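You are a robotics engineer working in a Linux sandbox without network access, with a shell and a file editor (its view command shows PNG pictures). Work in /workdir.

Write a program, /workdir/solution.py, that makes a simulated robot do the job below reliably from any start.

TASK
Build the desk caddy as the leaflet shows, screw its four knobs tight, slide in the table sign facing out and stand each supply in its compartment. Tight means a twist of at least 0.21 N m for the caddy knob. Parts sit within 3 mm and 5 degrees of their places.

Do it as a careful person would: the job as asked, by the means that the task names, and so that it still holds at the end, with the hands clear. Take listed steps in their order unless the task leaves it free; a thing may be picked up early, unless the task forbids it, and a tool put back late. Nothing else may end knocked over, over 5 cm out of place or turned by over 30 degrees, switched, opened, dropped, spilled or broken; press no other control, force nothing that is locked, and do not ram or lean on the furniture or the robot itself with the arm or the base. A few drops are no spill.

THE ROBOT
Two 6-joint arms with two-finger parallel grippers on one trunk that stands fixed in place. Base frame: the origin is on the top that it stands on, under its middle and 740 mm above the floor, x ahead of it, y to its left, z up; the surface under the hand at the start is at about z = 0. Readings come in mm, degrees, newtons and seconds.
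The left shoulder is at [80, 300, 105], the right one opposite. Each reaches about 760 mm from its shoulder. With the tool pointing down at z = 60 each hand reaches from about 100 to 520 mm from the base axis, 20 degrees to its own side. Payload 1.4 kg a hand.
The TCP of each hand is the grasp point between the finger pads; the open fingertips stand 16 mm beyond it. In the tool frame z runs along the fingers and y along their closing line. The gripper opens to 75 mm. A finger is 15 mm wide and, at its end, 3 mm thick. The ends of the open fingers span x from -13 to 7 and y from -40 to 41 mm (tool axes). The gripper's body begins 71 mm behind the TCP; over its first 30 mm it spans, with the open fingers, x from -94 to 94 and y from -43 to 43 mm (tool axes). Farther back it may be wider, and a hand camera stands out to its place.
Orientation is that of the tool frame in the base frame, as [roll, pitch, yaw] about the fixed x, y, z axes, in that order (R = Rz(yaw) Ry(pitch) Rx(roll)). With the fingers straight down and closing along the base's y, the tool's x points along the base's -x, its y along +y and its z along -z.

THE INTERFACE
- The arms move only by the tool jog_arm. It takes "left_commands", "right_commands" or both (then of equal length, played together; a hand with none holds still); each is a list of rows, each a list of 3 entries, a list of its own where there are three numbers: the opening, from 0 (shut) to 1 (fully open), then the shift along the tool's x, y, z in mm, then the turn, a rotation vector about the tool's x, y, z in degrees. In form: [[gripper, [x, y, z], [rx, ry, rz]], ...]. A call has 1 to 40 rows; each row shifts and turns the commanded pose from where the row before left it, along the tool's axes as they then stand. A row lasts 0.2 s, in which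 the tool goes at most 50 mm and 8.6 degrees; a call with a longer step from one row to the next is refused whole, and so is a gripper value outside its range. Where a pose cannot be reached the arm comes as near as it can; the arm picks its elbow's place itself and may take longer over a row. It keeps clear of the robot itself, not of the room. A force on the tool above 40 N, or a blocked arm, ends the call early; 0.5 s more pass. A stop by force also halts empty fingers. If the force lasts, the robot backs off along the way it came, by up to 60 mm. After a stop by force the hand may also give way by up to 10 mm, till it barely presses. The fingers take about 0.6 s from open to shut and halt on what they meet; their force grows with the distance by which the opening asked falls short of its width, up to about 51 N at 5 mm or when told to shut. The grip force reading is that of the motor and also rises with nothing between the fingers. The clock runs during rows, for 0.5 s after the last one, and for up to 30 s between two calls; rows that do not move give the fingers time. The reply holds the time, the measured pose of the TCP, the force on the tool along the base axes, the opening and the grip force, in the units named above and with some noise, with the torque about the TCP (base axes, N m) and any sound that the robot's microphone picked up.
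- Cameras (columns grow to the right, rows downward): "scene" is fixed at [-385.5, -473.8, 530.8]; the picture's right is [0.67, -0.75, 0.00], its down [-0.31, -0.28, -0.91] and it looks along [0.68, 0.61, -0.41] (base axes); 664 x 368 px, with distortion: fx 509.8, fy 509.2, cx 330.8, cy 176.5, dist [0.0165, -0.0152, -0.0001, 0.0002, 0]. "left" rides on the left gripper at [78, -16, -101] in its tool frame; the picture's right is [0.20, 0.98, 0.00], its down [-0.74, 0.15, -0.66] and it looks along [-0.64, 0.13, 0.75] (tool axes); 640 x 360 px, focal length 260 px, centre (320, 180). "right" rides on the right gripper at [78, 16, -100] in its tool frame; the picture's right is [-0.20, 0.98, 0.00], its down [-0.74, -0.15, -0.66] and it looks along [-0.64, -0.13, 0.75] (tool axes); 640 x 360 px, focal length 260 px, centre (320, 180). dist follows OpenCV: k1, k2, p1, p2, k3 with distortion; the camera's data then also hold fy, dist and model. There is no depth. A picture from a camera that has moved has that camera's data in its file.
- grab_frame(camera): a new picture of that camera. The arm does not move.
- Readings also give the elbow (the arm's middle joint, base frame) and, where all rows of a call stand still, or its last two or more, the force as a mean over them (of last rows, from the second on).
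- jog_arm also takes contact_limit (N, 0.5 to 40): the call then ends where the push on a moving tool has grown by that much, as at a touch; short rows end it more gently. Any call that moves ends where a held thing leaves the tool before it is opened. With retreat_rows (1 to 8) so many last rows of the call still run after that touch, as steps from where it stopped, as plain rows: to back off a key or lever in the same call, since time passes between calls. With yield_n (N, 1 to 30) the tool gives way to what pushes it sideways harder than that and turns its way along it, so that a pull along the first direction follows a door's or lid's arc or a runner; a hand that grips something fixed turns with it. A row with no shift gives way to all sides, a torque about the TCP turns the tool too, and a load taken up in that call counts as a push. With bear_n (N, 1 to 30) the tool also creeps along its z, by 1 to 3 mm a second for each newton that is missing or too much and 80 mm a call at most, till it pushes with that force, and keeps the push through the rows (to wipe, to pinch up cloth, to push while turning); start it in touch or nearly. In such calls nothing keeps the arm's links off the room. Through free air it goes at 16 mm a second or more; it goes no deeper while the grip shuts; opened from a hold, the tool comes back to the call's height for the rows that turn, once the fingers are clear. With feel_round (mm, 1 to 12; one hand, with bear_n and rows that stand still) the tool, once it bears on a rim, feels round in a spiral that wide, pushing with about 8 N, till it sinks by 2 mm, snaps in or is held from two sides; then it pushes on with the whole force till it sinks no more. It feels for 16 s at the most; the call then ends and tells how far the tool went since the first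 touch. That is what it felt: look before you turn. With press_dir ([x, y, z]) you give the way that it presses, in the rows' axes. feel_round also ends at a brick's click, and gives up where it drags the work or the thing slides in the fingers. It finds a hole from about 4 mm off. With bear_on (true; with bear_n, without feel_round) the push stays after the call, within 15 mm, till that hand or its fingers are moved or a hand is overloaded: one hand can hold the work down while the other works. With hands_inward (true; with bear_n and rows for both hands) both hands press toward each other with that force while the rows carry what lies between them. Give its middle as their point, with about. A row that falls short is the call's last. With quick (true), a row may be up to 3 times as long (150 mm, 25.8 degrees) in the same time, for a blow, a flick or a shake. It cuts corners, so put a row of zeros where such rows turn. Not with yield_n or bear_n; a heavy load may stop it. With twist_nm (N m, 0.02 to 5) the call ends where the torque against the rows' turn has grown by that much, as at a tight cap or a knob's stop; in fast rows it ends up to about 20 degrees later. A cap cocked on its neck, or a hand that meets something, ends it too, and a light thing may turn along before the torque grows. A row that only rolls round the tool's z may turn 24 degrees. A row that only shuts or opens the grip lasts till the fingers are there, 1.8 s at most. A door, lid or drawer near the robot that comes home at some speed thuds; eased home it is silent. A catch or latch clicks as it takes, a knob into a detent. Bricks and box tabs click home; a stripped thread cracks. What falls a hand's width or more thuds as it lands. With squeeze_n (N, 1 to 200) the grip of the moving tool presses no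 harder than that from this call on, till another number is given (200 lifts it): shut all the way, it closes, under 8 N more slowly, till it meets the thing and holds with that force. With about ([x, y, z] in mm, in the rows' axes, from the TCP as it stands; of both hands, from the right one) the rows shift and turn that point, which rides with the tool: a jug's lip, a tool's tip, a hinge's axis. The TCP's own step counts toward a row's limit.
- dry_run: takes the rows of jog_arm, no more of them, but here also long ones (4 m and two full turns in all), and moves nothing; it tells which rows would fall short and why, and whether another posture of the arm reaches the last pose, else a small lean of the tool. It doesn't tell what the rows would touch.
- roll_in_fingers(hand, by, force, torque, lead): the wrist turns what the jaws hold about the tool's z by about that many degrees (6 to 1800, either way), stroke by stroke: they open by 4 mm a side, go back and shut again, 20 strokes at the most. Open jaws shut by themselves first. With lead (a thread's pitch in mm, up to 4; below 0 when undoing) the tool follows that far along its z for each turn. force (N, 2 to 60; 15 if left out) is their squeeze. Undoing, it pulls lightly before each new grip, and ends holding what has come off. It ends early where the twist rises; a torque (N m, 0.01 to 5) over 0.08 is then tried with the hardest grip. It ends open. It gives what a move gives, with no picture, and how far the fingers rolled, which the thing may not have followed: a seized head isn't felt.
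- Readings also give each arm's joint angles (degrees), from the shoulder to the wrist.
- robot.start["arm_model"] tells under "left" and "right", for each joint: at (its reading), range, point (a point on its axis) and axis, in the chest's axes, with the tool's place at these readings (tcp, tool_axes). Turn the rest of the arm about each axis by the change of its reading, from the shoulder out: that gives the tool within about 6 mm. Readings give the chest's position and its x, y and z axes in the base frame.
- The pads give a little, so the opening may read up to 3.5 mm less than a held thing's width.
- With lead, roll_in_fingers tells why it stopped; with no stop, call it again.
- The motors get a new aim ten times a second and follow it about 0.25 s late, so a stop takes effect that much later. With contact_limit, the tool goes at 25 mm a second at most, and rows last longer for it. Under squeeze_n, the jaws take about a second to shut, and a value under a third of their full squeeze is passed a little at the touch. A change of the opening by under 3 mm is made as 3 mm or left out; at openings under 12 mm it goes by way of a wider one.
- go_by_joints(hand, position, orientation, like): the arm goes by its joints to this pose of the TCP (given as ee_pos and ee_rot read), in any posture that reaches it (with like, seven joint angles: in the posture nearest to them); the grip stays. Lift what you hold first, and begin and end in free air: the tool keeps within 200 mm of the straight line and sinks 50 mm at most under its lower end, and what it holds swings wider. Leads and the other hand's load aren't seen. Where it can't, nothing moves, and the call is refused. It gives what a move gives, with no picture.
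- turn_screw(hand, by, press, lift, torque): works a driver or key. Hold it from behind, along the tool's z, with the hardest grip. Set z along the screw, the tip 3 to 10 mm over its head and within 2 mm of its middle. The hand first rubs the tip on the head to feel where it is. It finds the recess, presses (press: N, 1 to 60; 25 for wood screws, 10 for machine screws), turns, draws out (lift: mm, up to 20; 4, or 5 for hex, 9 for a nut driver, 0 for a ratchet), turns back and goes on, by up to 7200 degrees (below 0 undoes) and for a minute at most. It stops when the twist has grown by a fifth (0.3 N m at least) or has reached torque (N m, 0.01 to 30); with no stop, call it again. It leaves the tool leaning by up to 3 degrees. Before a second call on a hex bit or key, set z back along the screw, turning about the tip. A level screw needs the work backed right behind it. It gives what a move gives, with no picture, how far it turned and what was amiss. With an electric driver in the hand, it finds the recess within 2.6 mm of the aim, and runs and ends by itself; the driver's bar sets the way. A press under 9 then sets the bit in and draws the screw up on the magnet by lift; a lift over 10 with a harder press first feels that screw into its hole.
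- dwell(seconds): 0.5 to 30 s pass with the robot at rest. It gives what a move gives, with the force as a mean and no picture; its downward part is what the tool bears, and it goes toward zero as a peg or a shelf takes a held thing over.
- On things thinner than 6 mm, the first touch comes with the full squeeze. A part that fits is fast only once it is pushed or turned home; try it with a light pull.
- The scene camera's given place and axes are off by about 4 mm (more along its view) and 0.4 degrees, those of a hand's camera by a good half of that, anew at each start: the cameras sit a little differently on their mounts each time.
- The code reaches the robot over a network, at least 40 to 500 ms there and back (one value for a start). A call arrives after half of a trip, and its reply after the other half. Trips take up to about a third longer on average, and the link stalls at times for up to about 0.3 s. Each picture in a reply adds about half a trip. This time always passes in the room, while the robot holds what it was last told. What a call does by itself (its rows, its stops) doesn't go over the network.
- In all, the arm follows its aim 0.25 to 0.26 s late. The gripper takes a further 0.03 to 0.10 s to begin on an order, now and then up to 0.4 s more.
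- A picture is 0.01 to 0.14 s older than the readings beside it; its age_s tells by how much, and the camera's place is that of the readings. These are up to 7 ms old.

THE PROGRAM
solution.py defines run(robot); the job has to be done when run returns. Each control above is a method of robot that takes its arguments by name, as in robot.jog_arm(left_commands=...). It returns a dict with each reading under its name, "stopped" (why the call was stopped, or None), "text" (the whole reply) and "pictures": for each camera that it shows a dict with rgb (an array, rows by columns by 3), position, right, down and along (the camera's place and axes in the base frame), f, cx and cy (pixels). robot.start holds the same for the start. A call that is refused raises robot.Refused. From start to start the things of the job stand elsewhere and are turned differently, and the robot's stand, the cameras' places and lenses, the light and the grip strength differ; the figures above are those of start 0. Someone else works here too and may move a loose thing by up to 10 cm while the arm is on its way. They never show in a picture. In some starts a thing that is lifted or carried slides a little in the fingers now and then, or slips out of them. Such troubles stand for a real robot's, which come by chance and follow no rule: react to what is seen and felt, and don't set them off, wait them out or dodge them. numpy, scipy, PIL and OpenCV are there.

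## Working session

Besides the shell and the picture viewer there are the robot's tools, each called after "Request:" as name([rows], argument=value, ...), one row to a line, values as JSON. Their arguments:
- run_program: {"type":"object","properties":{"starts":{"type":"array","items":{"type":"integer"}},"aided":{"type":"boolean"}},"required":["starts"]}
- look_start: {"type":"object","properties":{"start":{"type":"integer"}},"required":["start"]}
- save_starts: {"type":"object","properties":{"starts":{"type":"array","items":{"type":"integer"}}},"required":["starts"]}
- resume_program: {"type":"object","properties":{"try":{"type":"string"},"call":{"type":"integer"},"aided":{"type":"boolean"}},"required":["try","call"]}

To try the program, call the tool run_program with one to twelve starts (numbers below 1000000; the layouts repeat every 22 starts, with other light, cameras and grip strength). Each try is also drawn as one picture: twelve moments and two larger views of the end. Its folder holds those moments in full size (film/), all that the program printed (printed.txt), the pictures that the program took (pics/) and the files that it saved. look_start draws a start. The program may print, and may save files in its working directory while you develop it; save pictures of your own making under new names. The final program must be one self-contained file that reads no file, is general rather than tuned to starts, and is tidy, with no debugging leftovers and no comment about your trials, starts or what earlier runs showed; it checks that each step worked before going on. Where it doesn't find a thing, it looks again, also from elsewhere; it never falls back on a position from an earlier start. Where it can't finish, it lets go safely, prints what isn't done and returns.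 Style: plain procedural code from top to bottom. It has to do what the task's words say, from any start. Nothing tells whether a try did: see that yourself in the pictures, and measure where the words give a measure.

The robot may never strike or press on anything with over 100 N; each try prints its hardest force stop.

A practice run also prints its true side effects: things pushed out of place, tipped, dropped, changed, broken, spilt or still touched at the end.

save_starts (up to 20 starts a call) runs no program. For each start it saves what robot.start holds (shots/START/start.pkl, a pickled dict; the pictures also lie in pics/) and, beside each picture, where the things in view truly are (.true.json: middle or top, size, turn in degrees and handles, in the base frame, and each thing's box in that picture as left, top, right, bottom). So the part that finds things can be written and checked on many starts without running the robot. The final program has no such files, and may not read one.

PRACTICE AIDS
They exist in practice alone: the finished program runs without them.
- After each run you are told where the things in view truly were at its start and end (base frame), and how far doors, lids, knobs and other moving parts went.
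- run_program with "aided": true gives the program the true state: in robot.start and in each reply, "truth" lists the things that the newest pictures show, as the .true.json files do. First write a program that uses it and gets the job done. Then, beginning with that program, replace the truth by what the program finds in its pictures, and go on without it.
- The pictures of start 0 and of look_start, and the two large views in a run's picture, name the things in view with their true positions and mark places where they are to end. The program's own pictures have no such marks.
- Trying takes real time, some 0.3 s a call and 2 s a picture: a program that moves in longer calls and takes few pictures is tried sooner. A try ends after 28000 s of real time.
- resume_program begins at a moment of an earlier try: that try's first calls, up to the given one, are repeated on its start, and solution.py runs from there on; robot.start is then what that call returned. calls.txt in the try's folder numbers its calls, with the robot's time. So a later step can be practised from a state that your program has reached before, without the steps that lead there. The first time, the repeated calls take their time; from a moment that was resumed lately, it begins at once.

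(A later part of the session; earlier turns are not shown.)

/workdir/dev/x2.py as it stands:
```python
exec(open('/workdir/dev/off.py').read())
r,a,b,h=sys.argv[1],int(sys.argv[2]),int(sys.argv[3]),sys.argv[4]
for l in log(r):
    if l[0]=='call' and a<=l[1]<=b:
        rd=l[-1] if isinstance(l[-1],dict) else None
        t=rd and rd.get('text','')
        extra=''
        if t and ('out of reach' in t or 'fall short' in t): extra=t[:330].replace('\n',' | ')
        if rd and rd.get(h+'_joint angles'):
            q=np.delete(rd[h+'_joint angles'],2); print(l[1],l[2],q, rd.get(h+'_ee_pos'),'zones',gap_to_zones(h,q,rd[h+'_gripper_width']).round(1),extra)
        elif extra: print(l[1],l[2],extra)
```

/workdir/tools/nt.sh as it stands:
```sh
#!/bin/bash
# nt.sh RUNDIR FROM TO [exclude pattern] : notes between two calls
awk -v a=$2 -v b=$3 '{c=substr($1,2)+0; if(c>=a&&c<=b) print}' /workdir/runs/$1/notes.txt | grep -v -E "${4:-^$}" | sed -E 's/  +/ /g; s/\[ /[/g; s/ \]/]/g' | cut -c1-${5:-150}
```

Request:
run_program(starts=[414,416,399,409,405,397,398,412])

```text
start 414: the program ran to its end; ended at 2275 s after 1446 calls; force stops 0; side effects: none; picture: runs/051_start414/film.png
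truly, at the start (base frame, mm): caddy base middle [172.0, 474.0, 40.0], turned 76.0 degrees; corner post middle [225.0, 902.0, 33.0], turned -171.0 degrees; corner post middle [94.0, 760.0, 33.0], turned -115.0 degrees; corner post middle [269.0, 785.0, 33.0], turned -16.0 degrees; corner post middle [70.0, 673.0, 33.0], turned -13.0 degrees; red caddy wall middle [153.0, 655.0, 36.0], turned -90.0 degrees; yellow caddy wall middle [244.0, 655.0, 36.0], turned -90.0 degrees; green caddy wall middle [288.0, 655.0, 36.0], turned -90.0 degrees; blue caddy wall middle [200.0, 655.0, 36.0], turned -90.0 degrees; lower divider middle [205.0, 295.0, 35.0], turned -90.0 degrees; upper divider middle [245.0, 295.0, 35.0], turned -90.0 degrees; table sign middle [140.0, 295.0, 30.0], turned -90.0 degrees; glue stick middle [-47.0, 228.0, 55.0], turned -86.0 degrees; glue bottle middle [349.0, 240.0, 65.0], turned 155.0 degrees; pencil tube middle [280.0, 98.0, 56.0], turned 19.0 degrees; caddy knob middle [345.0, 365.0, 7.0], turned 166.0 degrees
truly, at the end (base frame, mm): caddy base middle [77.0, 518.0, 40.0], turned 158.0 degrees; corner post middle [147.0, 547.0, 40.0], turned 157.0 degrees; corner post middle [6.0, 488.0, 40.0], turned -23.0 degrees; corner post middle [106.0, 447.0, 40.0], turned 68.0 degrees; corner post middle [48.0, 588.0, 40.0], turned -113.0 degrees; red caddy wall middle [98.0, 569.0, 41.0], turned 158.0 degrees; yellow caddy wall middle [29.0, 537.0, 41.0], turned -113.0 degrees; green caddy wall middle [56.0, 470.0, 41.0], turned -22.0 degrees; blue caddy wall middle [125.0, 498.0, 41.0], turned 68.0 degrees; lower divider middle [76.0, 518.0, 40.0], turned -22.0 degrees; upper divider middle [76.0, 517.0, 40.0], turned 67.0 degrees; table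 sign middle [139.0, 296.0, 30.0], turned -90.0 degrees; crayon tube middle [91.0, 143.0, 51.0], turned -34.0 degrees; glue stick middle [-47.0, 228.0, 55.0], turned -86.0 degrees; glue bottle middle [349.0, 240.0, 65.0], turned 155.0 degrees; pencil tube middle [280.0, 98.0, 56.0], turned 19.0 degrees
[1097] Trouble: stopped in row 3 (left hand): the held thing left the tool
[1125] Trouble: no hand can get on with the table sign
[1160] Trouble: no hand can get on with the table sign
[1254] Trouble: no hand can get on with the table sign
[1373] Trouble: stopped in row 3 (left hand): the held thing left the tool
[1409] Trouble: a pose is out of reach
[1425] Trouble: there is no free way
[1436] Trouble: there is no free way
[1441] Trouble: no hand can get on with the table sign
[1446] Not done: glue bottle, crayon tube, glue stick, pencil tube, table sign

start 416: the program ran to its end; ended at 252 s after 190 calls; force stops 1, the hardest at 46 N; side effects: none; picture: runs/051_start416/film.png
truly, at the start (base frame, mm): caddy base middle [214.0, -140.0, 40.0], turned 9.0 degrees; corner post middle [350.0, 49.0, 33.0], turned -39.0 degrees; corner post middle [106.0, 118.0, 33.0], turned -13.0 degrees; corner post middle [29.0, 157.0, 33.0], turned 148.0 degrees; corner post middle [185.0, 157.0, 33.0], turned 66.0 degrees; red caddy wall middle [153.0, 55.0, 36.0], turned -90.0 degrees; yellow caddy wall middle [244.0, 55.0, 36.0], turned -90.0 degrees; green caddy wall middle [288.0, 55.0, 36.0], turned -90.0 degrees; blue caddy wall middle [200.0, 55.0, 36.0], turned -90.0 degrees; lower divider middle [205.0, -305.0, 35.0], turned -90.0 degrees; upper divider middle [245.0, -305.0, 35.0], turned -90.0 degrees; table sign middle [140.0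, -305.0, 30.0], turned -90.0 degrees; crayon tube middle [353.0, -131.0, 51.0], turned 144.0 degrees; glue stick middle [3.0, -131.0, 55.0], turned -137.0 degrees; glue bottle middle [302.0, -397.0, 65.0], turned 7.0 degrees; pencil tube middle [137.0, -394.0, 56.0], turned 116.0 degrees
truly, at the end (base frame, mm): caddy base middle [214.0, -140.0, 40.0], turned 9.0 degrees; corner post middle [350.0, 49.0, 33.0], turned -39.0 degrees; corner post middle [106.0, 118.0, 33.0], turned -13.0 degrees; corner post middle [29.0, 157.0, 33.0], turned 148.0 degrees; corner post middle [185.0, 157.0, 33.0], turned 66.0 degrees; red caddy wall middle [153.0, 55.0, 36.0], turned -90.0 degrees; yellow caddy wall middle [244.0, 55.0, 36.0], turned -90.0 degrees; blue caddy wall middle [200.0, 55.0, 36.0], turned -90.0 degrees; lower divider middle [205.0, -305.0, 35.0], turned -90.0 degrees; upper divider middle [245.0, -305.0, 35.0], turned -90.0 degrees; table sign middle [140.0, -305.0, 30.0], turned -90.0 degrees; crayon tube middle [353.0, -131.0, 51.0], turned 144.0 degrees; glue stick middle [3.0, -131.0, 55.0], turned -137.0 degrees; glue bottle middle [302.0, -397.0, 65.0], turned 7.0 degrees; pencil tube middle [137.0, -394.0, 56.0], turned 116.0 degrees; caddy knob middle [74.0, -122.0, 7.0], turned 108.0 degrees
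[116] Trouble: stopped in row 25 (left hand): the force on the tool passed its limit at 46 N (the readings are from after the stop)
[153] Trouble: stopped in row 19 (left hand): the arm was blocked
[184] Trouble: stopped in row 15 (left hand): the arm was blocked
[190] Not done: glue bottle, crayon tube, glue stick, pencil tube, red wall, yellow wall, green wall, blue wall, upper divider, lower divider, table sign, post, post, post, post, knob, knob, knob, knob

start 399: the program ran to its end; ended at 2691 s after 1419 calls; force stops 0; side effects: none; picture: runs/051_start399/film.png
truly, at the start (base frame, mm): caddy base middle [230.0, 215.0, 40.0], turned 142.0 degrees; corner post middle [251.0, 546.0, 33.0], turned -113.0 degrees; corner post middle [396.0, 527.0, 33.0], turned -14.0 degrees; red caddy wall middle [203.0, 405.0, 36.0], turned -90.0 degrees; yellow caddy wall middle [294.0, 405.0, 36.0], turned -90.0 degrees; green caddy wall middle [338.0, 405.0, 36.0], turned -90.0 degrees; blue caddy wall middle [250.0, 405.0, 36.0], turned -90.0 degrees; lower divider middle [255.0, 45.0, 35.0], turned -90.0 degrees; upper divider middle [295.0, 45.0, 35.0], turned -90.0 degrees; table sign middle [190.0, 45.0, 30.0], turned -90.0 degrees; crayon tube middle [80.0, 63.0, 51.0], turned 169.0 degrees; glue stick middle [576.0, -25.0, 55.0], turned 123.0 degrees; glue bottle middle [-1.0, 152.0, 65.0], turned -177.0 degrees; pencil tube middle [391.0, -231.0, 56.0], turned -7.0 degrees; caddy knob middle [364.0, 20.0, 7.0], turned -174.0 degrees; caddy knob middle [386.0, 383.0, 7.0], turned 162.0 degrees
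truly, at the end (base frame, mm): caddy base middle [254.0, 221.0, 40.0], turned 100.0 degrees; corner post middle [192.0, 265.0, 40.0], turned -80.0 degrees; corner post middle [317.0, 177.0, 40.0], turned 100.0 degrees; corner post middle [210.0, 158.0, 40.0], turned 10.0 degrees; corner post middle [299.0, 283.0, 40.0], turned -170.0 degrees; red caddy wall middle [309.0, 230.0, 41.0], turned 100.0 degrees; yellow caddy wall middle [246.0, 271.0, 41.0], turned -170.0 degrees; green caddy wall middle [203.0, 212.0, 41.0], turned -80.0 degrees; blue caddy wall middle [263.0, 169.0, 41.0], turned 10.0 degrees; lower divider middle [255.0, 220.0, 40.0], turned -81.0 degrees; upper divider middle [255.0, 220.0, 40.0], turned -170.0 degrees; table sign middle [312.0, 230.0, 63.0], turned -81.0 degrees; crayon tube middle [286.0, 202.0, 61.0], turned 13.0 degrees; glue stick middle [272.0, 257.0, 65.0], turned 73.0 degrees; glue bottle middle [224.0, 240.0, 75.0], turned -47.0 degrees; pencil tube middle [231.0, 190.0, 66.0], turned -178.0 degrees
[767] Trouble: the knob's thread has not caught
[785] Trouble: the knob's thread has not caught
[1241] Trouble: the crayon tube does not sit in the fingers as it should
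[1419] The caddy is built and filled.

start 409: the program ran to its end; ended at 2224 s after 1274 calls; force stops 0; side effects: none; picture: runs/051_start409/film.png
truly, at the start (base frame, mm): caddy base middle [198.0, 9.0, 40.0], turned 56.0 degrees; corner post middle [307.0, 304.0, 33.0], turned -117.0 degrees; corner post middle [399.0, 233.0, 33.0], turned 57.0 degrees; corner post middle [359.0, 320.0, 33.0], turned 8.0 degrees; corner post middle [285.0, 440.0, 33.0], turned 88.0 degrees; red caddy wall middle [203.0, 205.0, 36.0], turned -90.0 degrees; yellow caddy wall middle [294.0, 205.0, 36.0], turned -90.0 degrees; green caddy wall middle [338.0, 205.0, 36.0], turned -90.0 degrees; blue caddy wall middle [250.0, 205.0, 36.0], turned -90.0 degrees; upper divider middle [295.0, -155.0, 35.0], turned -90.0 degrees; glue stick middle [170.0, -357.0, 55.0], turned -155.0 degrees; glue bottle middle [510.0, -202.0, 65.0], turned -159.0 degrees; pencil tube middle [100.0, -169.0, 56.0], turned -171.0 degrees; caddy knob middle [329.0, 71.0, 7.0], turned -94.0 degrees; caddy knob middle [436.0, -283.0, 7.0], turned -108.0 degrees; yellow marker middle [293.0, -414.0, 20.0], turned -90.0 degrees
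truly, at the end (base frame, mm): caddy base middle [168.0, -3.0, 40.0], turned -39.0 degrees; corner post middle [244.0, 5.0, 40.0], turned 141.0 degrees; corner post middle [92.0, -11.0, 40.0], turned -39.0 degrees; corner post middle [176.0, -79.0, 40.0], turned 51.0 degrees; corner post middle [160.0, 73.0, 40.0], turned -129.0 degrees; red caddy wall middle [133.0, -46.0, 41.0], turned -39.0 degrees; yellow caddy wall middle [209.0, -35.0, 41.0], turned 51.0 degrees; green caddy wall middle [201.0, 37.0, 41.0], turned 141.0 degrees; blue caddy wall middle [127.0, 30.0, 41.0], turned -129.0 degrees; lower divider middle [168.0, -3.0, 40.0], turned 141.0 degrees; upper divider middle [168.0, -3.0, 40.0], turned -129.0 degrees; table sign middle [131.0, -49.0, 63.0], turned -39.0 degrees; crayon tube middle [129.0, -7.0, 61.0], turned -104.0 degrees; glue stick middle [173.0, -40.0, 65.0], turned -74.0 degrees; glue bottle middle [202.0, 1.0, 75.0], turned -48.0 degrees; pencil tube middle [162.0, 35.0, 66.0], turned 163.0 degrees
[1274] The caddy is built and filled.

start 405: the program ran to its end; ended at 2254 s after 1217 calls; force stops 0; side effects: none; picture: runs/051_start405/film.png
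truly, at the start (base frame, mm): caddy base middle [197.0, 501.0, 40.0], turned 159.0 degrees; corner post middle [148.0, 627.0, 33.0], turned -105.0 degrees; corner post middle [461.0, 867.0, 33.0], turned -51.0 degrees; corner post middle [351.0, 494.0, 33.0], turned -29.0 degrees; corner post middle [40.0, 663.0, 33.0], turned -142.0 degrees; red caddy wall middle [203.0, 705.0, 36.0], turned -90.0 degrees; yellow caddy wall middle [294.0, 705.0, 36.0], turned -90.0 degrees; green caddy wall middle [338.0, 705.0, 36.0], turned -90.0 degrees; blue caddy wall middle [250.0, 705.0, 36.0], turned -90.0 degrees; lower divider middle [255.0, 345.0, 35.0], turned -90.0 degrees; upper divider middle [295.0, 345.0, 35.0], turned -90.0 degrees; table sign middle [190.0, 345.0, 30.0], turned -90.0 degrees; crayon tube middle [280.0, 151.0, 51.0], turned 113.0 degrees; glue stick middle [404.0, 523.0, 55.0], turned -158.0 degrees; glue bottle middle [388.0, 390.0, 65.0], turned 144.0 degrees; pencil tube middle [101.0, 101.0, 56.0], turned -159.0 degrees
truly, at the end (base frame, mm): caddy base middle [189.0, 541.0, 40.0], turned 100.0 degrees; corner post middle [234.0, 603.0, 40.0], turned -171.0 degrees; corner post middle [127.0, 584.0, 40.0], turned -79.0 degrees; corner post middle [145.0, 478.0, 40.0], turned 10.0 degrees; corner post middle [252.0, 496.0, 40.0], turned 100.0 degrees; red caddy wall middle [244.0, 550.0, 41.0], turned 100.0 degrees; yellow caddy wall middle [180.0, 592.0, 41.0], turned -170.0 degrees; green caddy wall middle [138.0, 532.0, 41.0], turned -80.0 degrees; blue caddy wall middle [199.0, 489.0, 41.0], turned 10.0 degrees; lower divider middle [189.0, 540.0, 40.0], turned -80.0 degrees; upper divider middle [190.0, 540.0, 40.0], turned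 -170.0 degrees; table sign middle [247.0, 551.0, 63.0], turned 100.0 degrees; crayon tube middle [217.0, 518.0, 61.0], turned -147.0 degrees; glue stick middle [211.0, 569.0, 65.0], turned -119.0 degrees; glue bottle middle [163.0, 559.0, 75.0], turned -116.0 degrees; pencil tube middle [167.0, 509.0, 66.0], turned -89.0 degrees
[1217] The caddy is built and filled.

start 397: the program ran to its end; ended at 2371 s after 1197 calls; force stops 0; side effects: none; picture: runs/051_start397/film.png
truly, at the start (base frame, mm): caddy base middle [253.0, -191.0, 40.0], turned -105.0 degrees; corner post middle [91.0, -115.0, 33.0], turned 30.0 degrees; corner post middle [141.0, 173.0, 33.0], turned 91.0 degrees; corner post middle [245.0, 131.0, 33.0], turned 111.0 degrees; corner post middle [347.0, -75.0, 33.0], turned 108.0 degrees; red caddy wall middle [203.0, 5.0, 36.0], turned -90.0 degrees; yellow caddy wall middle [294.0, 5.0, 36.0], turned -90.0 degrees; green caddy wall middle [338.0, 5.0, 36.0], turned -90.0 degrees; blue caddy wall middle [250.0, 5.0, 36.0], turned -90.0 degrees; lower divider middle [255.0, -355.0, 35.0], turned -90.0 degrees; upper divider middle [295.0, -355.0, 35.0], turned -90.0 degrees; table sign middle [190.0, -355.0, 30.0], turned -90.0 degrees; crayon tube middle [168.0, -454.0, 51.0], turned 129.0 degrees; glue stick middle [374.0, -379.0, 55.0], turned -103.0 degrees; glue bottle middle [100.0, -418.0, 65.0], turned -37.0 degrees; pencil tube middle [456.0, -368.0, 56.0], turned 81.0 degrees
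truly, at the end (base frame, mm): caddy base middle [225.0, -146.0, 40.0], turned -94.0 degrees; corner post middle [174.0, -88.0, 40.0], turned -94.0 degrees; corner post middle [167.0, -196.0, 40.0], turned -4.0 degrees; corner post middle [282.0, -96.0, 40.0], turned 176.0 degrees; red caddy wall middle [169.0, -142.0, 41.0], turned -94.0 degrees; yellow caddy wall middle [221.0, -198.0, 41.0], turned -4.0 degrees; green caddy wall middle [277.0, -150.0, 41.0], turned 86.0 degrees; blue caddy wall middle [228.0, -94.0, 41.0], turned 176.0 degrees; lower divider middle [224.0, -146.0, 40.0], turned -94.0 degrees; upper divider middle [224.0, -147.0, 40.0], turned -4.0 degrees; table sign middle [166.0, -142.0, 63.0], turned -94.0 degrees; crayon tube middle [195.0, -122.0, 61.0], turned -113.0 degrees; glue stick middle [197.0, -170.0, 65.0], turned -91.0 degrees; glue bottle middle [247.0, -176.0, 75.0], turned 141.0 degrees; pencil tube middle [252.0, -128.0, 66.0], turned 148.0 degrees; caddy knob middle [282.0, -96.0, 80.0], turned -178.0 degrees
[634] Trouble: the knob's thread has not caught
[1197] The caddy is built and filled.

start 398: the program ran to its end; ended at 2056 s after 1264 calls; force stops 0; side effects: none; picture: runs/051_start398/film.png
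truly, at the start (base frame, mm): caddy base middle [278.0, -180.0, 40.0], turned 100.0 degrees; corner post middle [126.0, 36.0, 33.0], turned -101.0 degrees; corner post middle [412.0, -51.0, 33.0], turned 168.0 degrees; corner post middle [178.0, 112.0, 33.0], turned -153.0 degrees; corner post middle [417.0, 74.0, 33.0], turned 68.0 degrees; red caddy wall middle [203.0, 5.0, 36.0], turned -90.0 degrees; yellow caddy wall middle [294.0, 5.0, 36.0], turned -90.0 degrees; green caddy wall middle [338.0, 5.0, 36.0], turned -90.0 degrees; blue caddy wall middle [250.0, 5.0, 36.0], turned -90.0 degrees; table sign middle [190.0, -355.0, 30.0], turned -90.0 degrees; crayon tube middle [349.0, -464.0, 51.0], turned 164.0 degrees; glue stick middle [265.0, -526.0, 55.0], turned 3.0 degrees; glue bottle middle [432.0, -410.0, 65.0], turned 125.0 degrees; pencil tube middle [412.0, -510.0, 56.0], turned 168.0 degrees; caddy knob middle [133.0, -218.0, 7.0], turned -127.0 degrees; caddy knob middle [400.0, -212.0, 7.0], turned 19.0 degrees
truly, at the end (base frame, mm): caddy base middle [246.0, -142.0, 40.0], turned -176.0 degrees; corner post middle [196.0, -199.0, 40.0], turned 4.0 degrees; corner post middle [188.0, -91.0, 40.0], turned -86.0 degrees; corner post middle [296.0, -84.0, 40.0], turned -176.0 degrees; corner post middle [303.0, -192.0, 40.0], turned 94.0 degrees; red caddy wall middle [242.0, -86.0, 41.0], turned -176.0 degrees; yellow caddy wall middle [194.0, -145.0, 41.0], turned -86.0 degrees; green caddy wall middle [249.0, -194.0, 41.0], turned 4.0 degrees; blue caddy wall middle [298.0, -138.0, 41.0], turned 94.0 degrees; lower divider middle [245.0, -141.0, 40.0], turned 4.0 degrees; upper divider middle [245.0, -141.0, 40.0], turned -86.0 degrees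; table sign middle [241.0, -83.0, 63.0], turned -176.0 degrees; crayon tube middle [265.0, -117.0, 61.0], turned -165.0 degrees; glue stick middle [214.0, -122.0, 65.0], turned 8.0 degrees; glue bottle middle [220.0, -171.0, 75.0], turned -154.0 degrees; pencil tube middle [271.0, -161.0, 66.0], turned -140.0 degrees
[1264] The caddy is built and filled.

start 412: the program ran to its end; ended at 1586 s after 1087 calls; force stops 0; side effects: none; picture: runs/051_start412/film.png
truly, at the start (base frame, mm): caddy base middle [143.0, 1.0, 40.0], turned 178.0 degrees; corner post middle [30.0, 122.0, 33.0], turned 167.0 degrees; corner post middle [353.0, 37.0, 33.0], turned 132.0 degrees; corner post middle [311.0, 422.0, 33.0], turned -122.0 degrees; corner post middle [403.0, 263.0, 33.0], turned 179.0 degrees; red caddy wall middle [203.0, 155.0, 36.0], turned -90.0 degrees; yellow caddy wall middle [294.0, 155.0, 36.0], turned -90.0 degrees; green caddy wall middle [338.0, 155.0, 36.0], turned -90.0 degrees; blue caddy wall middle [250.0, 155.0, 36.0], turned -90.0 degrees; upper divider middle [295.0, -205.0, 35.0], turned -90.0 degrees; crayon tube middle [250.0, -321.0, 51.0], turned -32.0 degrees; glue stick middle [393.0, -282.0, 55.0], turned 130.0 degrees; glue bottle middle [262.0, -81.0, 65.0], turned 87.0 degrees; pencil tube middle [429.0, -393.0, 56.0], turned 2.0 degrees; caddy knob middle [396.0, -120.0, 7.0], turned -140.0 degrees; caddy knob middle [301.0, 3.0, 7.0], turned -166.0 degrees
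truly, at the end (base frame, mm): caddy base middle [189.0, -69.0, 40.0], turned -70.0 degrees; corner post middle [157.0, -138.0, 40.0], turned 20.0 degrees; corner post middle [222.0, 1.0, 40.0], turned -160.0 degrees; corner post middle [120.0, -37.0, 40.0], turned -70.0 degrees; corner post middle [259.0, -101.0, 40.0], turned 111.0 degrees; red caddy wall middle [138.0, -88.0, 41.0], turned -70.0 degrees; yellow caddy wall middle [207.0, -118.0, 41.0], turned 20.0 degrees; green caddy wall middle [238.0, -51.0, 41.0], turned 110.0 degrees; blue caddy wall middle [171.0, -20.0, 41.0], turned -160.0 degrees; lower divider middle [189.0, -69.0, 40.0], turned -70.0 degrees; upper divider middle [189.0, -69.0, 40.0], turned -159.0 degrees; table sign middle [190.0, -205.0, 30.0], turned -90.0 degrees; crayon tube middle [250.0, -321.0, 51.0], turned -32.0 degrees; glue stick middle [393.0, -283.0, 55.0], turned 130.0 degrees; glue bottle middle [346.0, -58.0, 65.0], turned 72.0 degrees; pencil tube middle [429.0, -393.0, 56.0], turned 2.0 degrees
[391] Trouble: no hand can get on with the blue wall
[392] Trouble: no hand can get on with the blue wall
[413] Trouble: no hand can get on with the blue wall
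[1001] Trouble: the knob does not come tight
[1011] Trouble: the knob does not come tight
[1021] Trouble: the knob does not come tight
[1033] Trouble: the knob does not come tight
[1041] Trouble: the knob does not come tight
[1049] Trouble: the knob does not come tight
[1057] Trouble: the knob does not come tight
[1070] Trouble: the knob does not come tight
[1082] Trouble: the knob does not come tight
[1087] Not done: glue bottle, crayon tube, glue stick, pencil tube, table sign, knob, knob, knob, knob
```

```bash
cd /workdir && grep "choice\|Trouble" runs/051_start412/notes.txt | cut -c1-140 | awk -F'[][ ]' '$2>=340' | head -60
```

```text
[354 550s] choice building_plans build left red wall 10.0 [  0. -54.  10.] 0.0
[391 602s] Trouble: no hand can get on with the blue wall
[392 608s] Trouble: no hand can get on with the blue wall
[413 637s] Trouble: no hand can get on with the blue wall
[414 644s] choice thinning_plans relay left knob 0.0 [289.11 282.61   0.  ] 58.38
[447 698s] choice clearing_plans relay left knob 0.0 [371.94 288.32   0.  ] 108.9
[474 736s] choice thinning_plans relay right glue bottle 15.0 [348.21 -60.28   0.  ] -14.79
[501 778s] choice building_plans slide_caddy right post 15.0 [211.3  -64.81  -0.11] 27.51
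[516 810s] choice building_plans build right blue wall 20.0 [-54.   0.  10.] -90.0
[556 866s] choice building_plans build right lower divider 10.0 [ 0.  0. 10.] 180.0
[589 911s] choice building_plans build right upper divider 10.0 [ 0.  0. 10.] -90.0
[624 957s] choice building_plans build right knob 0.0 [-54.  -54.   72.6] -135.0
[658 1011s] choice tightening_plans tighten right knob 34
[1001 1482s] Trouble: the knob does not come tight
[1002 1484s] choice tightening_plans tighten right knob 25
[1011 1494s] Trouble: the knob does not come tight
[1012 1496s] choice tightening_plans tighten right knob 23
[1021 1505s] Trouble: the knob does not come tight
[1022 1507s] choice tightening_plans tighten left knob 27
[1033 1523s] Trouble: the knob does not come tight
[1034 1525s] choice tightening_plans tighten left knob 25
[1041 1531s] Trouble: the knob does not come tight
[1042 1533s] choice tightening_plans tighten left knob 23
[1049 1539s] Trouble: the knob does not come tight
[1050 1541s] choice tightening_plans tighten left knob 21
[1057 1546s] Trouble: the knob does not come tight
[1058 1548s] choice tightening_plans tighten left knob 18
[1070 1560s] Trouble: the knob does not come tight
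[1071 1562s] choice tightening_plans tighten right knob 20
[1082 1578s] Trouble: the knob does not come tight
```

```bash
cd /workdir && bash tools/nt.sh 051_start416 0 200 | head -70; cat src/f_survey.py
```

```text
[23 22s] eased way 0.0
[26 28s] eased way 0.0
[64 83s] base guess 0.93 [210. -140.] 10.0
[64 83s] sight base right 0.94 0.89 [2.98 7.04 2.96 1.49 -0.1 -1.62]
[64 83s] errors [0.01 -0.01 -0.01 -0.06 -0.08 0.02 0.39 -0.71 0.22 0. -0. -0.01 0.1 0.18 0.66 -0.02 0.09 3.99 -1.1 -5.18 -0. 0.03 -0.53 -0.35] 0.58
[67 87s] sight base right 0.93 0.89 [3.79 -1.78 -1.52 -0.42 -0.31 -0.73]
[67 87s] errors [0. 0.11 0.06 -0.28 -0.02 0. 0.88 -0.2 -4.59 -0. 0. -0.03 0.29 0.08 0.93 -0.99 -0.44 5.91 -2.5 -5.43 0.38 -0.02 -0.14 -0.94] 3.01
[70 96s] sight base right 0.93 0.9 [2.12 0.81 0.7 -0.11 -0.18 -0.06]
[70 96s] errors [0. 0.13 0.06 -0.32 -0.01 0. 0.99 -0.2 -5.17 0. 0. -0.04 0.37 -0.06 1.03 -1.21 -0.42 5.99 -3.09 -6.11 0.37 -0.2 -0.14 -1.05] 3.96
[73 100s] sight base right 0.88 0.91 [2.22 0.95 1.15 0.5 -0.13 -0.03]
[73 100s] errors [0. 0.09 0.04 -0.25 -0.04 0.01 0.83 -0.4 -3.56 -0. -0. -0.04 0.11 0.08 0.98 -0.96 -0.37 5.98 -2.74 -6.18 0.28 -0.14 -0.28 -0.86] 5.3
[76 105s] sight base right 0.93 0.91 [-1.89 -0.76 0.38 -0.16 0.08 0.14]
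[76 105s] errors [0. 0.09 0.04 -0.25 -0.03 0.01 0.81 -0.34 -3.65 -0. -0. -0.04 0.13 0.07 0.98 -1. -0.54 5.92 -2.67 -5.98 0.28 -0.16 -0.24 -0.85] 7.79
[79 109s] sight base right 0.93 0.93 [1.17 -0.28 0. 0.3 -0.17 0.]
[79 109s] errors [0. 0.09 0.04 -0.24 -0.04 0.01 0.82 -0.41 -3.49 0. 0. -0.04 0.16 0.16 0.87 -1.05 -0.57 5.82 -2.87 -5.62 0.28 -0.13 -0.29 -0.86] 9.38
[82 115s] sight base right 0.89 0.91 [0.31 0.36 -0.27 0.22 0.05 -0.13]
[82 115s] errors [0.01 0.08 0.04 -0.24 -0.04 0.01 0.82 -0.45 -3.32 0. -0. -0.04 0.14 0.16 0.87 -1.06 -0.6 5.8 -2.94 -5.67 0.29 -0.14 -0.32 -0.85] 9.72
[85 118s] sight base right 0.92 0.94 [-0.81 0.6 0.22 -0.1 -0.08 0.22]
[85 118s] errors [0.01 0.08 0.04 -0.23 -0.04 0.01 0.8 -0.43 -3.27 -0. 0. -0.04 0.21 0.01 0.96 -1.07 -0.6 5.52 -2.95 -6.07 0.29 -0.15 -0.31 -0.83] 11.3
[88 120s] sight base right 0.93 0.93 [-0.34 -0.24 -0.58 -0.38 0.25 -0.21]
[88 120s] errors [0. 0.09 0.04 -0.24 -0.04 0.01 0.82 -0.41 -3.5 -0. -0. -0.04 0.21 0.07 0.91 -1.1 -0.62 5.62 -2.95 -5.83 0.29 -0.14 -0.29 -0.86] 12.66
[93 128s] sight base left 0.84 0.86 [-0.95 -21.41 19.38 -3.6 -1.24 -0.3]
[93 128s] errors [0. 0.65 0.34 2.5 -0.43 0.07 12.45 0.04 -3.85 0.02 0.14 -0.31 0.24 0.07 0.9 -1.09 -0.62 6.12 -0.72 -5.71 0.29 -0.13 -0.25 -0.88] 15.4
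[96 133s] sight base left 0.87 0.93 [-0.57 -5.38 2.66 -0.86 -0.32 0.68]
[96 133s] errors [-0.11 1.46 -0.12 2.59 -0.81 -0.2 11.38 1.27 -2.54 -0.36 -0.22 -0.16 0.25 0.07 0.91 -1.08 -0.61 5.68 -2.42 -5.66 0.29 -0.13 -0.23 -0.
[99 137s] sight base left 0.89 0.86 [-1.14 0.25 2.69 -0.27 -0.3 -0.02]
[99 137s] errors [-0.26 1.43 -0.31 2.88 -1.03 -0.22 12.1 0.69 -4.19 -0.38 -0.22 -0.16 0.28 0.07 0.9 -1.08 -0.61 5.46 -1.98 -5.6 0.29 -0.13 -0.2 -0.91]
[102 140s] sight base left 0.9 0.86 [1.41 1.66 -1.4 0.27 0.32 -0.03]
[102 140s] errors [-0.38 1.25 -0.79 3.41 -1.12 -0.51 12.31 -0.21 -6.78 -0.45 -0.15 -0.34 0.3 0.07 0.9 -1.08 -0.6 5.56 -0.67 -5.63 0.29 -0.13 -0.2 -0.9
[105 146s] sight base left 0.84 0.84 [1.25 -0.15 1.84 -0.4 -0.16 -0.11]
[105 146s] errors [-0.41 1.24 -0.61 3.32 -1.23 -0.53 12.64 -0.09 -6.45 -0.43 -0.22 -0.36 0.32 0.07 0.89 -1.08 -0.6 5.58 -0.49 -5.59 0.29 -0.13 -0.18 -
[108 150s] sight base left 0.78 0.89 [-0.07 -0.65 -0.75 -0.23 0.42 -0.07]
[108 150s] errors [-0.4 1.23 -0.62 3.32 -1.2 -0.55 12.64 -0.02 -6.41 -0.41 -0.2 -0.37 0.34 0.08 0.88 -1.08 -0.6 5.64 -0.45 -5.53 0.29 -0.13 -0.16 -0.9
[111 152s] sight base left 0.78 0.89 [-2.33 -2.4 0.97 -0.27 0.32 -0.48]
[111 152s] errors [-0.46 1.22 -0.4 3.09 -1.19 -0.64 12.54 0.22 -5.6 -0.37 -0.12 -0.44 0.36 0.07 0.88 -1.07 -0.59 5.66 -0.56 -5.48 0.28 -0.13 -0.14 -0.
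[114 155s] sight base left 0.83 0.84 [0.29 -1.03 -0.68 0.22 0.14 0.01]
[114 155s] errors [-0.46 1.23 -0.33 2.99 -1.21 -0.65 12.42 0.44 -5.28 -0.38 -0.13 -0.45 0.36 0.07 0.88 -1.07 -0.59 5.68 -0.72 -5.49 0.28 -0.13 -0.14 -
[116 162s] STOPPED jog_arm stopped in row 25 (left hand): the force on the tool passed its limit at 46 N (the readings are from after the stop); the c
[116 162s] Trouble: stopped in row 25 (left hand): the force on the tool passed its limit at 46 N (the readings are from after the stop)
[153 209s] STOPPED jog_arm stopped in row 19 (left hand): the arm was blocked; the commanded pose is now the measured one
[153 209s] Trouble: stopped in row 19 (left hand): the arm was blocked
[184 244s] STOPPED jog_arm stopped in row 15 (left hand): the arm was blocked; the commanded pose is now the measured one
[184 244s] Trouble: stopped in row 15 (left hand): the arm was blocked
[190 252s] Not done: glue bottle, crayon tube, glue stick, pencil tube, red wall, yellow wall, green wall, blue wall, upper divider, lower divider, ta
[190 252s] real time 142.85
# ---------------------------------------------------------------- finding everything on the table

def table_places(step):
    """A grid over the part of the table that the arms may reach."""
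    return np.stack(np.meshgrid(np.arange(-100, 721, step), np.arange(-1000, 1061, step), [0.0], indexing="ij"), -1)[:, :, 0]


def seen_at(view, image, points):
    """The image's values where these points appear."""
    return sample(image, project(view, points.reshape(-1, 3)).reshape(-1, points.shape[-2], 2)).reshape(points.shape[:-1])


def widened(view, colour, pixels):
    return cv2.dilate(view["like"][colour].astype(np.float32), np.ones((pixels, pixels)))


def base_guesses(views):
    """Poses at which a view shows a wooden square with the four stripes round it, the best first."""
    guesses, places = [], table_places(10).reshape(-1, 3)
    inner = np.array([(x, y, FLOOR) for x in (-40, 0, 40) for y in (-40, 0, 40)])
    stripe = np.array([(x, y, FLOOR) for x in (-22, 0, 22) for y in (-54, -63, -72)])
    for view in views:
        sight = sight_of(view["camera"], view["free"], places)
        near = np.flatnonzero((sight > 0.15) & (places[:, X] < 480))
        near = near[seen_at(view, view["like"][WOOD], places[near, None] + inner).mean(1) > 0.5] if len(near) else near
        if len(near):
            poses = (pose(places[near])[:, None] @ pose(R=spin(Z, np.arange(0, 360.0, 10))))[:800].reshape(-1, 4, 4)
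            stripes = [seen_at(view, widened(view, colour, 5), apply(poses @ upright(0, 0, 0, 90 * k), stripe))
                       for k, colour in enumerate((RED, YELLOW, GREEN, BLUE))]
            scores = np.reshape(stripes, (4, -1, 3, 3)).max(3).mean((0, 2))
            scores *= seen_at(view, view["like"][WOOD], apply(poses, inner)).mean(1)
            guesses.append((scores.max() * sight[near[scores.argmax() // 36]] ** 0.2, poses[scores.argmax()], view))
    return sorted(guesses, key=lambda guess: -guess[0])


def nearest_hands(job, place):
    return sorted(job["hands"], key=lambda hand: np.linalg.norm(arm_root(hand) - place))


def places_near(hand, radius):
    places = table_places(45).reshape(-1, 3)
    return places[(np.linalg.norm(places - arm_root(hand), axis=1) < radius) & (places[:, X] < 560)]


def get_bearings(job):
    """Looks over the table with both hands, finds the base and calibrates on it; returns the views."""
    views, sightings, open_views, job["hands"] = [], [], {}, list(SIDE)
    for hand in SIDE:
        set_opening(job, hand, 75)
        open_views[hand] = [look(job, hand)]
        park(job, hand)
        open_views[hand].append(look(job, hand))
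        set_opening(job, hand, 0)
    for _ in range(3):
        for hand in SIDE:
            views += look_over(job, hand, places_near(hand, 680), 8, [v for v in views if v["hand"] == hand])
            measure_tint(job, [v for v in views + open_views[hand] if v["hand"] == hand])
            measure_mount(job, open_views[hand])
        for view in views:
            place_camera(job, view)
        for score, job["caddy"]["pose"], view in base_guesses(views)[:6]:
            note("base guess", score, job["caddy"]["pose"][:2, 3], yaw_of(job["caddy"]["pose"]))
            if sight_base(job, view, sightings, 18):
                break
        if sightings:
            break
    else:
        raise RuntimeError("the base is nowhere to be seen")
    job["caddy"]["state"] = "loose"
    for hand in nearest_hands(job, job["caddy"]["pose"][:3, 3]):
        if not calibrate(job, hand, sightings, views):
            job["hands"].remove(hand)
    for view in views:
        place_camera(job, view)
    return [view for view in views if view["hand"] in job["hands"]]
```

```bash
cd /workdir && bash tools/nt.sh 051_start412 645 1001 "settle|lag|reach miss|locate|see " 170 | awk 'NR<=14 || /PULLED/ || (/turn/ && n++%2==0)' | head -90
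```

```text
[646 992s] in hand knob 0.84 0.84 [-0.1 0.22 0.16 -0.13 -0.28 0.] [-0.24 -0.38 0.14 0.92 -0.05 0.]
[646 992s] line up miss [-0.52 1.38 0.49 0.22 -0.27 -0.29]
[648 995s] in hand knob 0.84 0.84 [-0.1 0.15 0.09 -0.14 -0.18 0.] [-0.25 -0.4 0.11 0.84 -0.09 0.]
[648 995s] line up miss [-0.65 0.4 0.48 0.11 -0.12 -0.1]
[649 997s] lower 2.0 [0.33 -0.64 6.17 -0.06 -0.26 0.] [3.0, 3.7, 8.6]
[650 999s] jiggle [-0.33 -1.01 5.94 -0.76 -0.33 0.31]
[651 1003s] turn 100.0 False 0.12 [2.4, 5.2, 6.4] 26.6 25.08 [-0.4, 0.08] [0. -0.] [0.48 -2.54 -3.72 1.63 0.02 99.92]
[652 1005s] lower 17.0 [-0.98 2.41 12.52 0.16 0.52 -99.91] [-2.0, -3.0, -5.2]
[653 1005s] pull [0.87 5.81 0.87 5.81]
[654 1007s] lower 5.0 [-0.58 -0.13 5.9 -0.05 0.25 -99.81] [-1.2, 0.8, 4.2]
[658 1011s] seated knob 0.84 0.91 [-0.15 -0.21 1.4 0.08 -0.93 -0.]
[658 1011s] CHECKPOINT before knob
[658 1011s] choice tightening_plans tighten right knob 34
[667 1027s] width 26.8 27.6
[668 1031s] turn 231.0 False 0.09 [3.7, 2.9, 6.2] 26.8 19.11 [-0.24, -0.07] [-0.07 -0.17] [-0.51 1.72 1.33 -0.53 1.19 -129.01]
[680 1056s] turn 231.0 False 0.1 [2.8, 3.8, 5.6] 26.2 20.61 [-0.19, 0.0] [-0.06 -0.18] [-0.86 -0.61 1.49 0.17 1.77 -128.83]
[691 1082s] turn 231.0 False 0.05 [2.7, 3.6, 4.7] 26.6 19.86 [-0.08, -0.09] [-0.07 -0.17] [-0.13 0.81 2.31 0.88 0.83 -129.]
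[702 1106s] turn 231.0 False 0.08 [1.4, 3.2, 3.3] 26.7 18.97 [-0.07, -0.16] [-0.07 -0.17] [1.64 1.4 3.19 -0.3 0.09 -129.35]
[713 1127s] turn 0.0 False -0.05 [0.4, 0.0, 11.7] 25.9 20.43 [-0.06, -0.33] [-0.2 -0.48] [-0.39 -3.04 3.03 0.01 -0.7 0.03]
[720 1137s] turn 0.0 False 0.03 [-0.4, -2.5, 10.3] 26.2 19.06 [-0.09, -0.28] [-0.21 -0.48] [-0.07 -0.61 3.08 0.08 -0.64 0.09]
[726 1146s] turn 0.0 False 0.04 [0.5, -0.7, 13.2] 26.7 20.1 [-0.11, -0.18] [-0.21 -0.47] [-0.24 -1.76 2.88 -0.22 -0.65 -0.11]
[733 1155s] turn 0.0 False -0.05 [1.4, 0.4, 12.6] 26.7 19.28 [-0.1, -0.13] [-0.22 -0.47] [-1.62 0.43 4.25 -0.37 -0.71 0.49]
[739 1163s] turn 0.0 False 0.07 [1.7, -1.6, 12.3] 26.7 20.42 [-0.1, -0.11] [-0.22 -0.47] [-1.66 0.51 4.16 -0.48 -0.72 -0.02]
[745 1170s] turn 0.0 False -0.03 [-0.1, 0.5, 13.5] 26.7 20.7 [-0.16, -0.17] [-0.21 -0.47] [-0.89 0.61 4.85 -0.37 -0.82 0.09]
[753 1180s] turn 0.0 False 0.04 [-0.4, -2.2, 11.7] 26.7 18.48 [-0.03, -0.27] [-0.21 -0.48] [0.87 -0.95 3.31 -0.04 -0.51 -0.29]
[759 1188s] turn 0.0 False -0.03 [-0.4, -1.2, 11.5] 26.7 20.16 [-0.09, -0.21] [-0.21 -0.48] [0.93 -0.15 2.71 -0.12 -0.92 0.01]
[765 1196s] turn 0.0 False 0.0 [1.6, 0.6, 11.3] 26.7 20.22 [-0.13, -0.14] [-0.21 -0.47] [0.41 0.07 3.22 -0.23 -0.71 0.11]
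[773 1205s] turn 0.0 False 0.06 [0.9, 0.1, 12.8] 26.6 19.54 [0.02, -0.13] [-0.19 -0.48] [0.48 -1.45 3. -0.36 -0.52 -0.15]
[779 1213s] turn 0.0 False -0.01 [0.5, -0.8, 10.8] 26.7 19.61 [-0.05, -0.24] [-0.2 -0.47] [0.56 -0.63 3.79 -0.45 -0.62 0.25]
[786 1222s] turn 0.0 False -0.01 [-0.4, 2.5, 13.0] 26.2 19.59 [-0.24, -0.21] [-0.2 -0.48] [0.92 -1.33 2.86 -0.18 -0.54 0.05]
[792 1230s] turn 0.0 False 0.01 [-0.4, -2.2, 10.2] 26.1 20.96 [0.02, -0.26] [-0.2 -0.48] [0.81 -0.75 2.77 -0.09 -0.54 -0.15]
[799 1239s] turn 0.0 False -0.02 [0.7, 2.2, 12.5] 26.2 19.43 [-0.15, -0.22] [-0.2 -0.47] [-0.18 -1.64 1.12 0.04 -0.66 0.23]
[805 1248s] turn 0.0 False -0.04 [0.6, 0.4, 12.1] 26.1 19.71 [-0.09, -0.2] [-0.2 -0.48] [-0.35 -1.27 1.82 0.03 -0.66 -0.17]
[811 1255s] turn 0.0 False -0.08 [0.3, -0.1, 12.7] 26.1 19.66 [-0.08, -0.23] [-0.2 -0.47] [0.59 -0.85 2.61 0.05 -0.76 0.23]
[818 1264s] turn 0.0 False -0.01 [1.1, 1.5, 13.0] 26.2 17.71 [-0.13, -0.19] [-0.21 -0.48] [0.65 -0.69 3.04 0.05 -0.54 -0.01]
[825 1273s] turn 0.0 False 0.04 [1.1, -2.4, 0.4] 26.1 21.31 [0.06, -0.01] [-0.21 -0.48] [2.59 0.4 2.09 -0.38 0.04 0.32]
[832 1282s] turn 0.0 False 0.04 [0.9, -2.6, 11.7] 26.1 18.41 [-0.14, -0.19] [-0.21 -0.48] [-0.01 -1.17 4.5 -0.19 -0.39 -0.12]
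[838 1290s] turn 0.0 False -0.01 [1.1, 0.8, 12.6] 26.1 20.67 [-0.07, -0.17] [-0.21 -0.48] [0.01 -1. 2.8 -0.19 -0.39 0.08]
[844 1297s] turn 0.0 False -0.07 [-1.1, 0.2, 14.9] 26.1 20.91 [-0.12, -0.31] [-0.21 -0.48] [1.2 -0.34 3.58 -0.18 -0.5 0.08]
[851 1306s] turn 0.0 False 0.05 [1.2, 1.2, 2.6] 26.1 20.98 [-0.09, 0.1] [-0.21 -0.48] [2.19 -1.15 1.57 -0.04 0.14 -0.]
[857 1313s] turn 0.0 False 0.01 [0.0, -2.5, 0.2] 26.1 21.98 [0.08, 0.0] [-0.21 -0.47] [2.49 -0.42 1.65 -0.24 0.13 0.1]
[865 1322s] turn 0.0 False -0.02 [0.6, -4.0, -0.4] 26.1 20.47 [0.16, -0.03] [-0.21 -0.47] [1.79 0.47 3.06 -0.55 -0.04 -0.23]
[872 1330s] turn 0.0 False -0.06 [-0.3, 3.1, 1.7] 25.9 20.79 [-0.2, 0.0] [-0.21 -0.47] [2.03 -1.26 1.97 -0.43 -0.26 -0.2]
[878 1338s] turn 0.0 False 0.0 [-0.4, 0.6, -0.5] 25.9 22.4 [0.04, -0.06] [-0.21 -0.47] [1.67 -0.22 1.49 -0.12 -0.35 0.]
[885 1346s] turn 0.0 False -0.02 [0.2, 2.1, 1.8] 26.1 19.63 [-0.18, 0.09] [-0.22 -0.47] [2.43 -1.09 3.28 -0.05 -0.05 0.12]
[891 1353s] turn 0.0 False -0.03 [-0.2, 0.6, 0.1] 26.1 21.49 [0.03, -0.01] [-0.21 -0.47] [2.16 -0.75 2.07 -0.35 -0.06 0.02]
[898 1361s] turn 0.0 False 0.05 [1.4, 2.9, 1.7] 26.1 21.29 [-0.19, -0.02] [-0.21 -0.47] [1.62 -1. 1.2 -0.24 -0.4 0.11]
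[904 1368s] turn 0.0 False 0.05 [1.0, 1.4, 1.2] 26.1 21.7 [0.06, -0.03] [-0.21 -0.47] [0.62 -0.01 1.7 -0.44 -0.3 0.01]
[911 1376s] turn 0.0 False -0.01 [0.0, -1.3, 1.7] 25.9 20.3 [-0.01, 0.09] [-0.21 -0.47] [2.01 -1.87 2.31 -0.27 -0.01 -0.01]
[917 1383s] turn 0.0 False -0.02 [-0.4, -0.4, -0.5] 26.1 21.03 [0.09, -0.05] [-0.21 -0.47] [2.42 -0.33 2.49 -0.56 -0.13 0.09]
[923 1390s] turn 0.0 False -0.03 [-0.6, 0.2, 0.1] 26.1 21.98 [0.01, -0.04] [-0.22 -0.47] [2.63 0.28 2.58 -0.76 -0.13 0.09]
[930 1399s] turn 0.0 False 0.02 [0.6, 3.3, 1.9] 25.9 20.62 [-0.17, -0.05] [-0.21 -0.47] [2. -1.18 1.96 -0.4 -0.12 0.34]
[936 1406s] turn 0.0 False -0.03 [-0.3, 2.5, -0.2] 26.1 20.96 [-0.05, -0.03] [-0.21 -0.47] [2.3 -0.55 2.45 -0.5 -0.13 -0.06]
[943 1414s] turn 0.0 False 0.01 [-0.5, 0.7, 2.4] 25.9 19.48 [-0.2, -0.02] [-0.21 -0.47] [2.56 -1.34 2.24 0.02 -0.17 0.17]
[949 1421s] turn 0.0 False -0.08 [-0.5, 1.7, 0.5] 25.9 22.42 [0.04, -0.1] [-0.21 -0.47] [2.34 -0.7 0.44 -0.28 -0.29 0.07]
[956 1429s] turn 0.0 False -0.05 [0.2, 2.0, 0.0] 25.9 21.13 [-0.07, 0.07] [-0.22 -0.47] [1.5 -0.41 0.71 -0.24 -0.18 0.06]
[962 1436s] turn 0.0 False 0.04 [1.2, -0.1, 0.0] 25.9 22.51 [0.03, 0.12] [-0.21 -0.46] [0.96 -0.19 0.41 -0.35 -0.09 -0.24]
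[969 1444s] turn 0.0 False -0.02 [-1.0, 0.3, 2.1] 26.1 20.69 [-0.09, 0.0] [-0.21 -0.47] [2.45 -1.52 0.51 -0.08 -0.28 -0.11]
[975 1451s] turn 0.0 False -0.08 [-1.0, -0.1, 0.5] 25.9 21.13 [0.07, -0.1] [-0.21 -0.47] [3.1 -0.15 1.39 -0.26 -0.48 0.49]
[981 1459s] turn 0.0 False -0.05 [0.7, 3.5, 0.9] 25.9 21.28 [-0.09, 0.04] [-0.21 -0.47] [2.23 -0.56 1.51 -0.27 -0.49 0.09]
[987 1466s] turn 0.0 False 0.05 [0.2, -1.1, 11.1] 25.9 19.91 [0.0, -0.27] [-0.21 -0.47] [0.3 -1.05 3.74 -0.26 -0.88 -0.]
[997 1478s] turn 0.0 False -0.07 [0.7, 1.4, 2.6] 25.9 21.15 [0.14, 0.14] [-0.2 -0.48] [3.8 -1.36 0.99 -0.17 -0.09 0.09]
```

```bash
cd /workdir && python3 dev/x2.py 051_start416 111 120 left | cut -c1-200; python3 dev/x2.py 051_start416 149 155 left | cut -c1-200;python3 dev/x2.py 051_start416 181 186 left | cut -c1-200; ls runs/051_start416 runs/051_start416/film | head -40; grep -n "def calibrate" -A42 src/e_looking.py; grep -n "def survey" -A32 src/g_finding.py
```

```text
113 jog_arm [ 53.2 -13.  113.1  31.1  97.7 -84.9] [343.3, 30.8, 222.3] zones 103.2 
116 jog_arm [-29.9  28.4  54.7  55.4  94.4 -85.3] [496.4, 615.7, 246.8] zones 232.4 
117 jog_arm [-29.8  30.   51.6  58.8  94.3 -85.2] [494.8, 614.2, 244.1] zones 229.2 
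118 jog_arm [-29.8  30.3  50.8  59.4  94.3 -85.1] [495.0, 613.9, 244.7] zones 228.8 
120 go_by_joints [-29.7  30.   51.4  58.4  94.5 -84.7] [496.3, 614.5, 246.0] zones 229.9 
150 jog_arm [50.7 -8.8 90.2 80.1 82.6 -3.4] [202.0, 96.9, 221.0] zones 94.7 
153 jog_arm [-64.9   0.7  88.1  79.3  79.3  12.4] [212.0, 530.3, 195.0] zones 115.0 
154 jog_arm [-64.8   1.   86.7  80.7  79.4  12.5] [212.4, 529.5, 199.2] zones 113.3 
155 jog_arm [-64.9   1.   86.7  80.7  79.3  12.5] [212.3, 529.7, 199.3] zones 113.2 
181 jog_arm [ -8.8 -27.2 112.1  78.3  98.9  84.4] [264.6, 314.1, 185.3] zones 96.4 
184 jog_arm [-86.3  -6.2 101.   73.   61.1  98.7] [196.8, 580.9, 213.7] zones 144.2 
185 jog_arm [-86.   -6.   99.8  74.2  61.3  99. ] [198.0, 580.3, 218.1] zones 148.0 
186 go_by_joints [-86.1  -6.   99.8  74.2  61.3  98.9] [197.3, 580.5, 218.1] zones 148.0 
runs/051_start416:
calls.txt
film
film.png
log.pkl
notes.txt
pics
printed.txt
solution.py

runs/051_start416/film:
00_0s.png
01_17s.png
02_43s.png
03_57s.png
04_76s.png
05_96s.png
06_115s.png
07_137s.png
08_164s.png
09_185s.png
10_221s.png
11_252s.png
170:def calibrate(job, hand, sightings, views):
171-    """Looks at the base from several postures to learn how the real hand differs from its readings."""
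172-    done, outline = [], np.array([(x, y, 10) for x in (-75, 0, 75) for y in (-75, 0, 75)])
173-    for attempt in range(14):
174-        if attempt in (0, 2):
175-            postures, sight = viewpoints(job, hand, apply(job["caddy"]["pose"], outline), 3000)
176-            whole = sight.min(1)
177-            postures = postures[whole > max(0.12, 0.5 * whole.max(initial=0))][:250]
178-        if len(done) == 8 or len(postures) == 0:
179-            break
180-        q = most_telling(job, hand, postures, done)
181-        postures = postures[(postures != q).any(1)]
182-        if travel_if_free(job, hand, q):
183-            views.append(look(job, hand))
184-            if sight_base(job, views[-1], sightings, 72 if len(done) < 3 else 24):
185-                done.append(views[-1]["joints"])
186-    return len(done) >= 4
187-
188-
189-# ---------------------------------------------------------------- finding one thing again
190-
191-def groove_signs(view, bodies):
192-    """For each quarter turn of a post, evidence that its grooves are on those sides, from its top and its faces."""
193-    eye, solid = view["camera"][:3, 3], dict(model=SOLID_POST, pose=bodies[0]["pose"])
194-    signs = np.zeros(4)
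195-    for k, side in enumerate(solid["pose"] @ pose(R=spin(Z, 90.0 * np.arange(4)))):
196-        spots = [(8.5, 66)] * 2
197-        if apply(inv(side), eye)[X] - 12 > 0.6 * abs(apply(inv(side), eye)[Y]):
198-            spots += [(12, z) for z in (25, 35, 45, 55)]
199-        points = apply(side, np.array([(x, y, z) for x, z in spots for y in (0, -7.5, 7.5)]))
200-        pixels = project(view, points)
201-        seen = (inside(view, pixels) & (cast([solid] + bodies[1:], eye, points - eye)[0] > 0.99)).reshape(-1, 3).all(1)
202-        colours = np.log(sample(view["rgb"], pixels[None])[0] + 6).reshape(-1, 3, 3)
203-        contrast = np.linalg.norm(colours[:, :1] - colours[:, 1:], axis=2).min(1)
204-        signs[k] = (np.minimum(contrast, 0.5) - 0.17)[seen].sum()
205-    return signs + np.roll(signs, -1)
206-
207-
208-def face_signs(view, fits, around):
209-    """Evidence for each of two ways round of a plate: how well each fits, and the patches where they would look different."""
210-    matches = np.array([seen["match"] for seen in fits])
211-    best = fits[matches.argmax()]
212-    ways = [dict(best, pose=best["pose"] @ upright(0, 0, 0, 180 * (seen is not best))) for seen in fits]
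160:def survey(job):
161-    """Maps the table and finds the things on it, with closer looks at all that is not bare table."""
162-    views = get_bearings(job)
163-    map_room(job, views)
164-    for _ in range(3):
165-        views += look_round(job, np.pad(job["clutter"].data, ((0, 0), (0, 1))), 4, views)
166-        for least in (0.6, 0.45):
167-            for kind in KINDS:
168-                find(job, views, kind, least)
169-            map_room(job, views)
170-        if not lost_things(job):
171-            break
172-    job["floor"] = OVER_CLUTTER
173-
174-
175-def search(job, thing):
176-    """Looks for a lost thing, first round where it was last seen and then farther off."""
177-    job["floor"], views, places = OVER_EVERYTHING, [], table_places(25).reshape(-1, 3)
178-    for hand in [hand for hand in job["hands"] if not job["held"][hand]]:
179-        job["opening"][hand] = 0
180-    for radius, count in ((150, 3), (300, 4), (2000, 8)):
181-        near = places[np.linalg.norm(places - thing.get("pose", job["caddy"]["pose"])[:3, 3], axis=1) < radius]
182-        views += look_round(job, near[gap_to_room(job, near[:, None], 0) > 0], count, views)
183-        if thing is job["caddy"]:
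184-            find_caddy(job, views)
185-        else:
186-            find(job, views, thing)
187-        if thing["state"] != "lost":
188-            job["floor"] = OVER_CLUTTER
189-            return
190-    raise RuntimeError(f"the {thing['name']} is nowhere to be seen")
191-
192-
```

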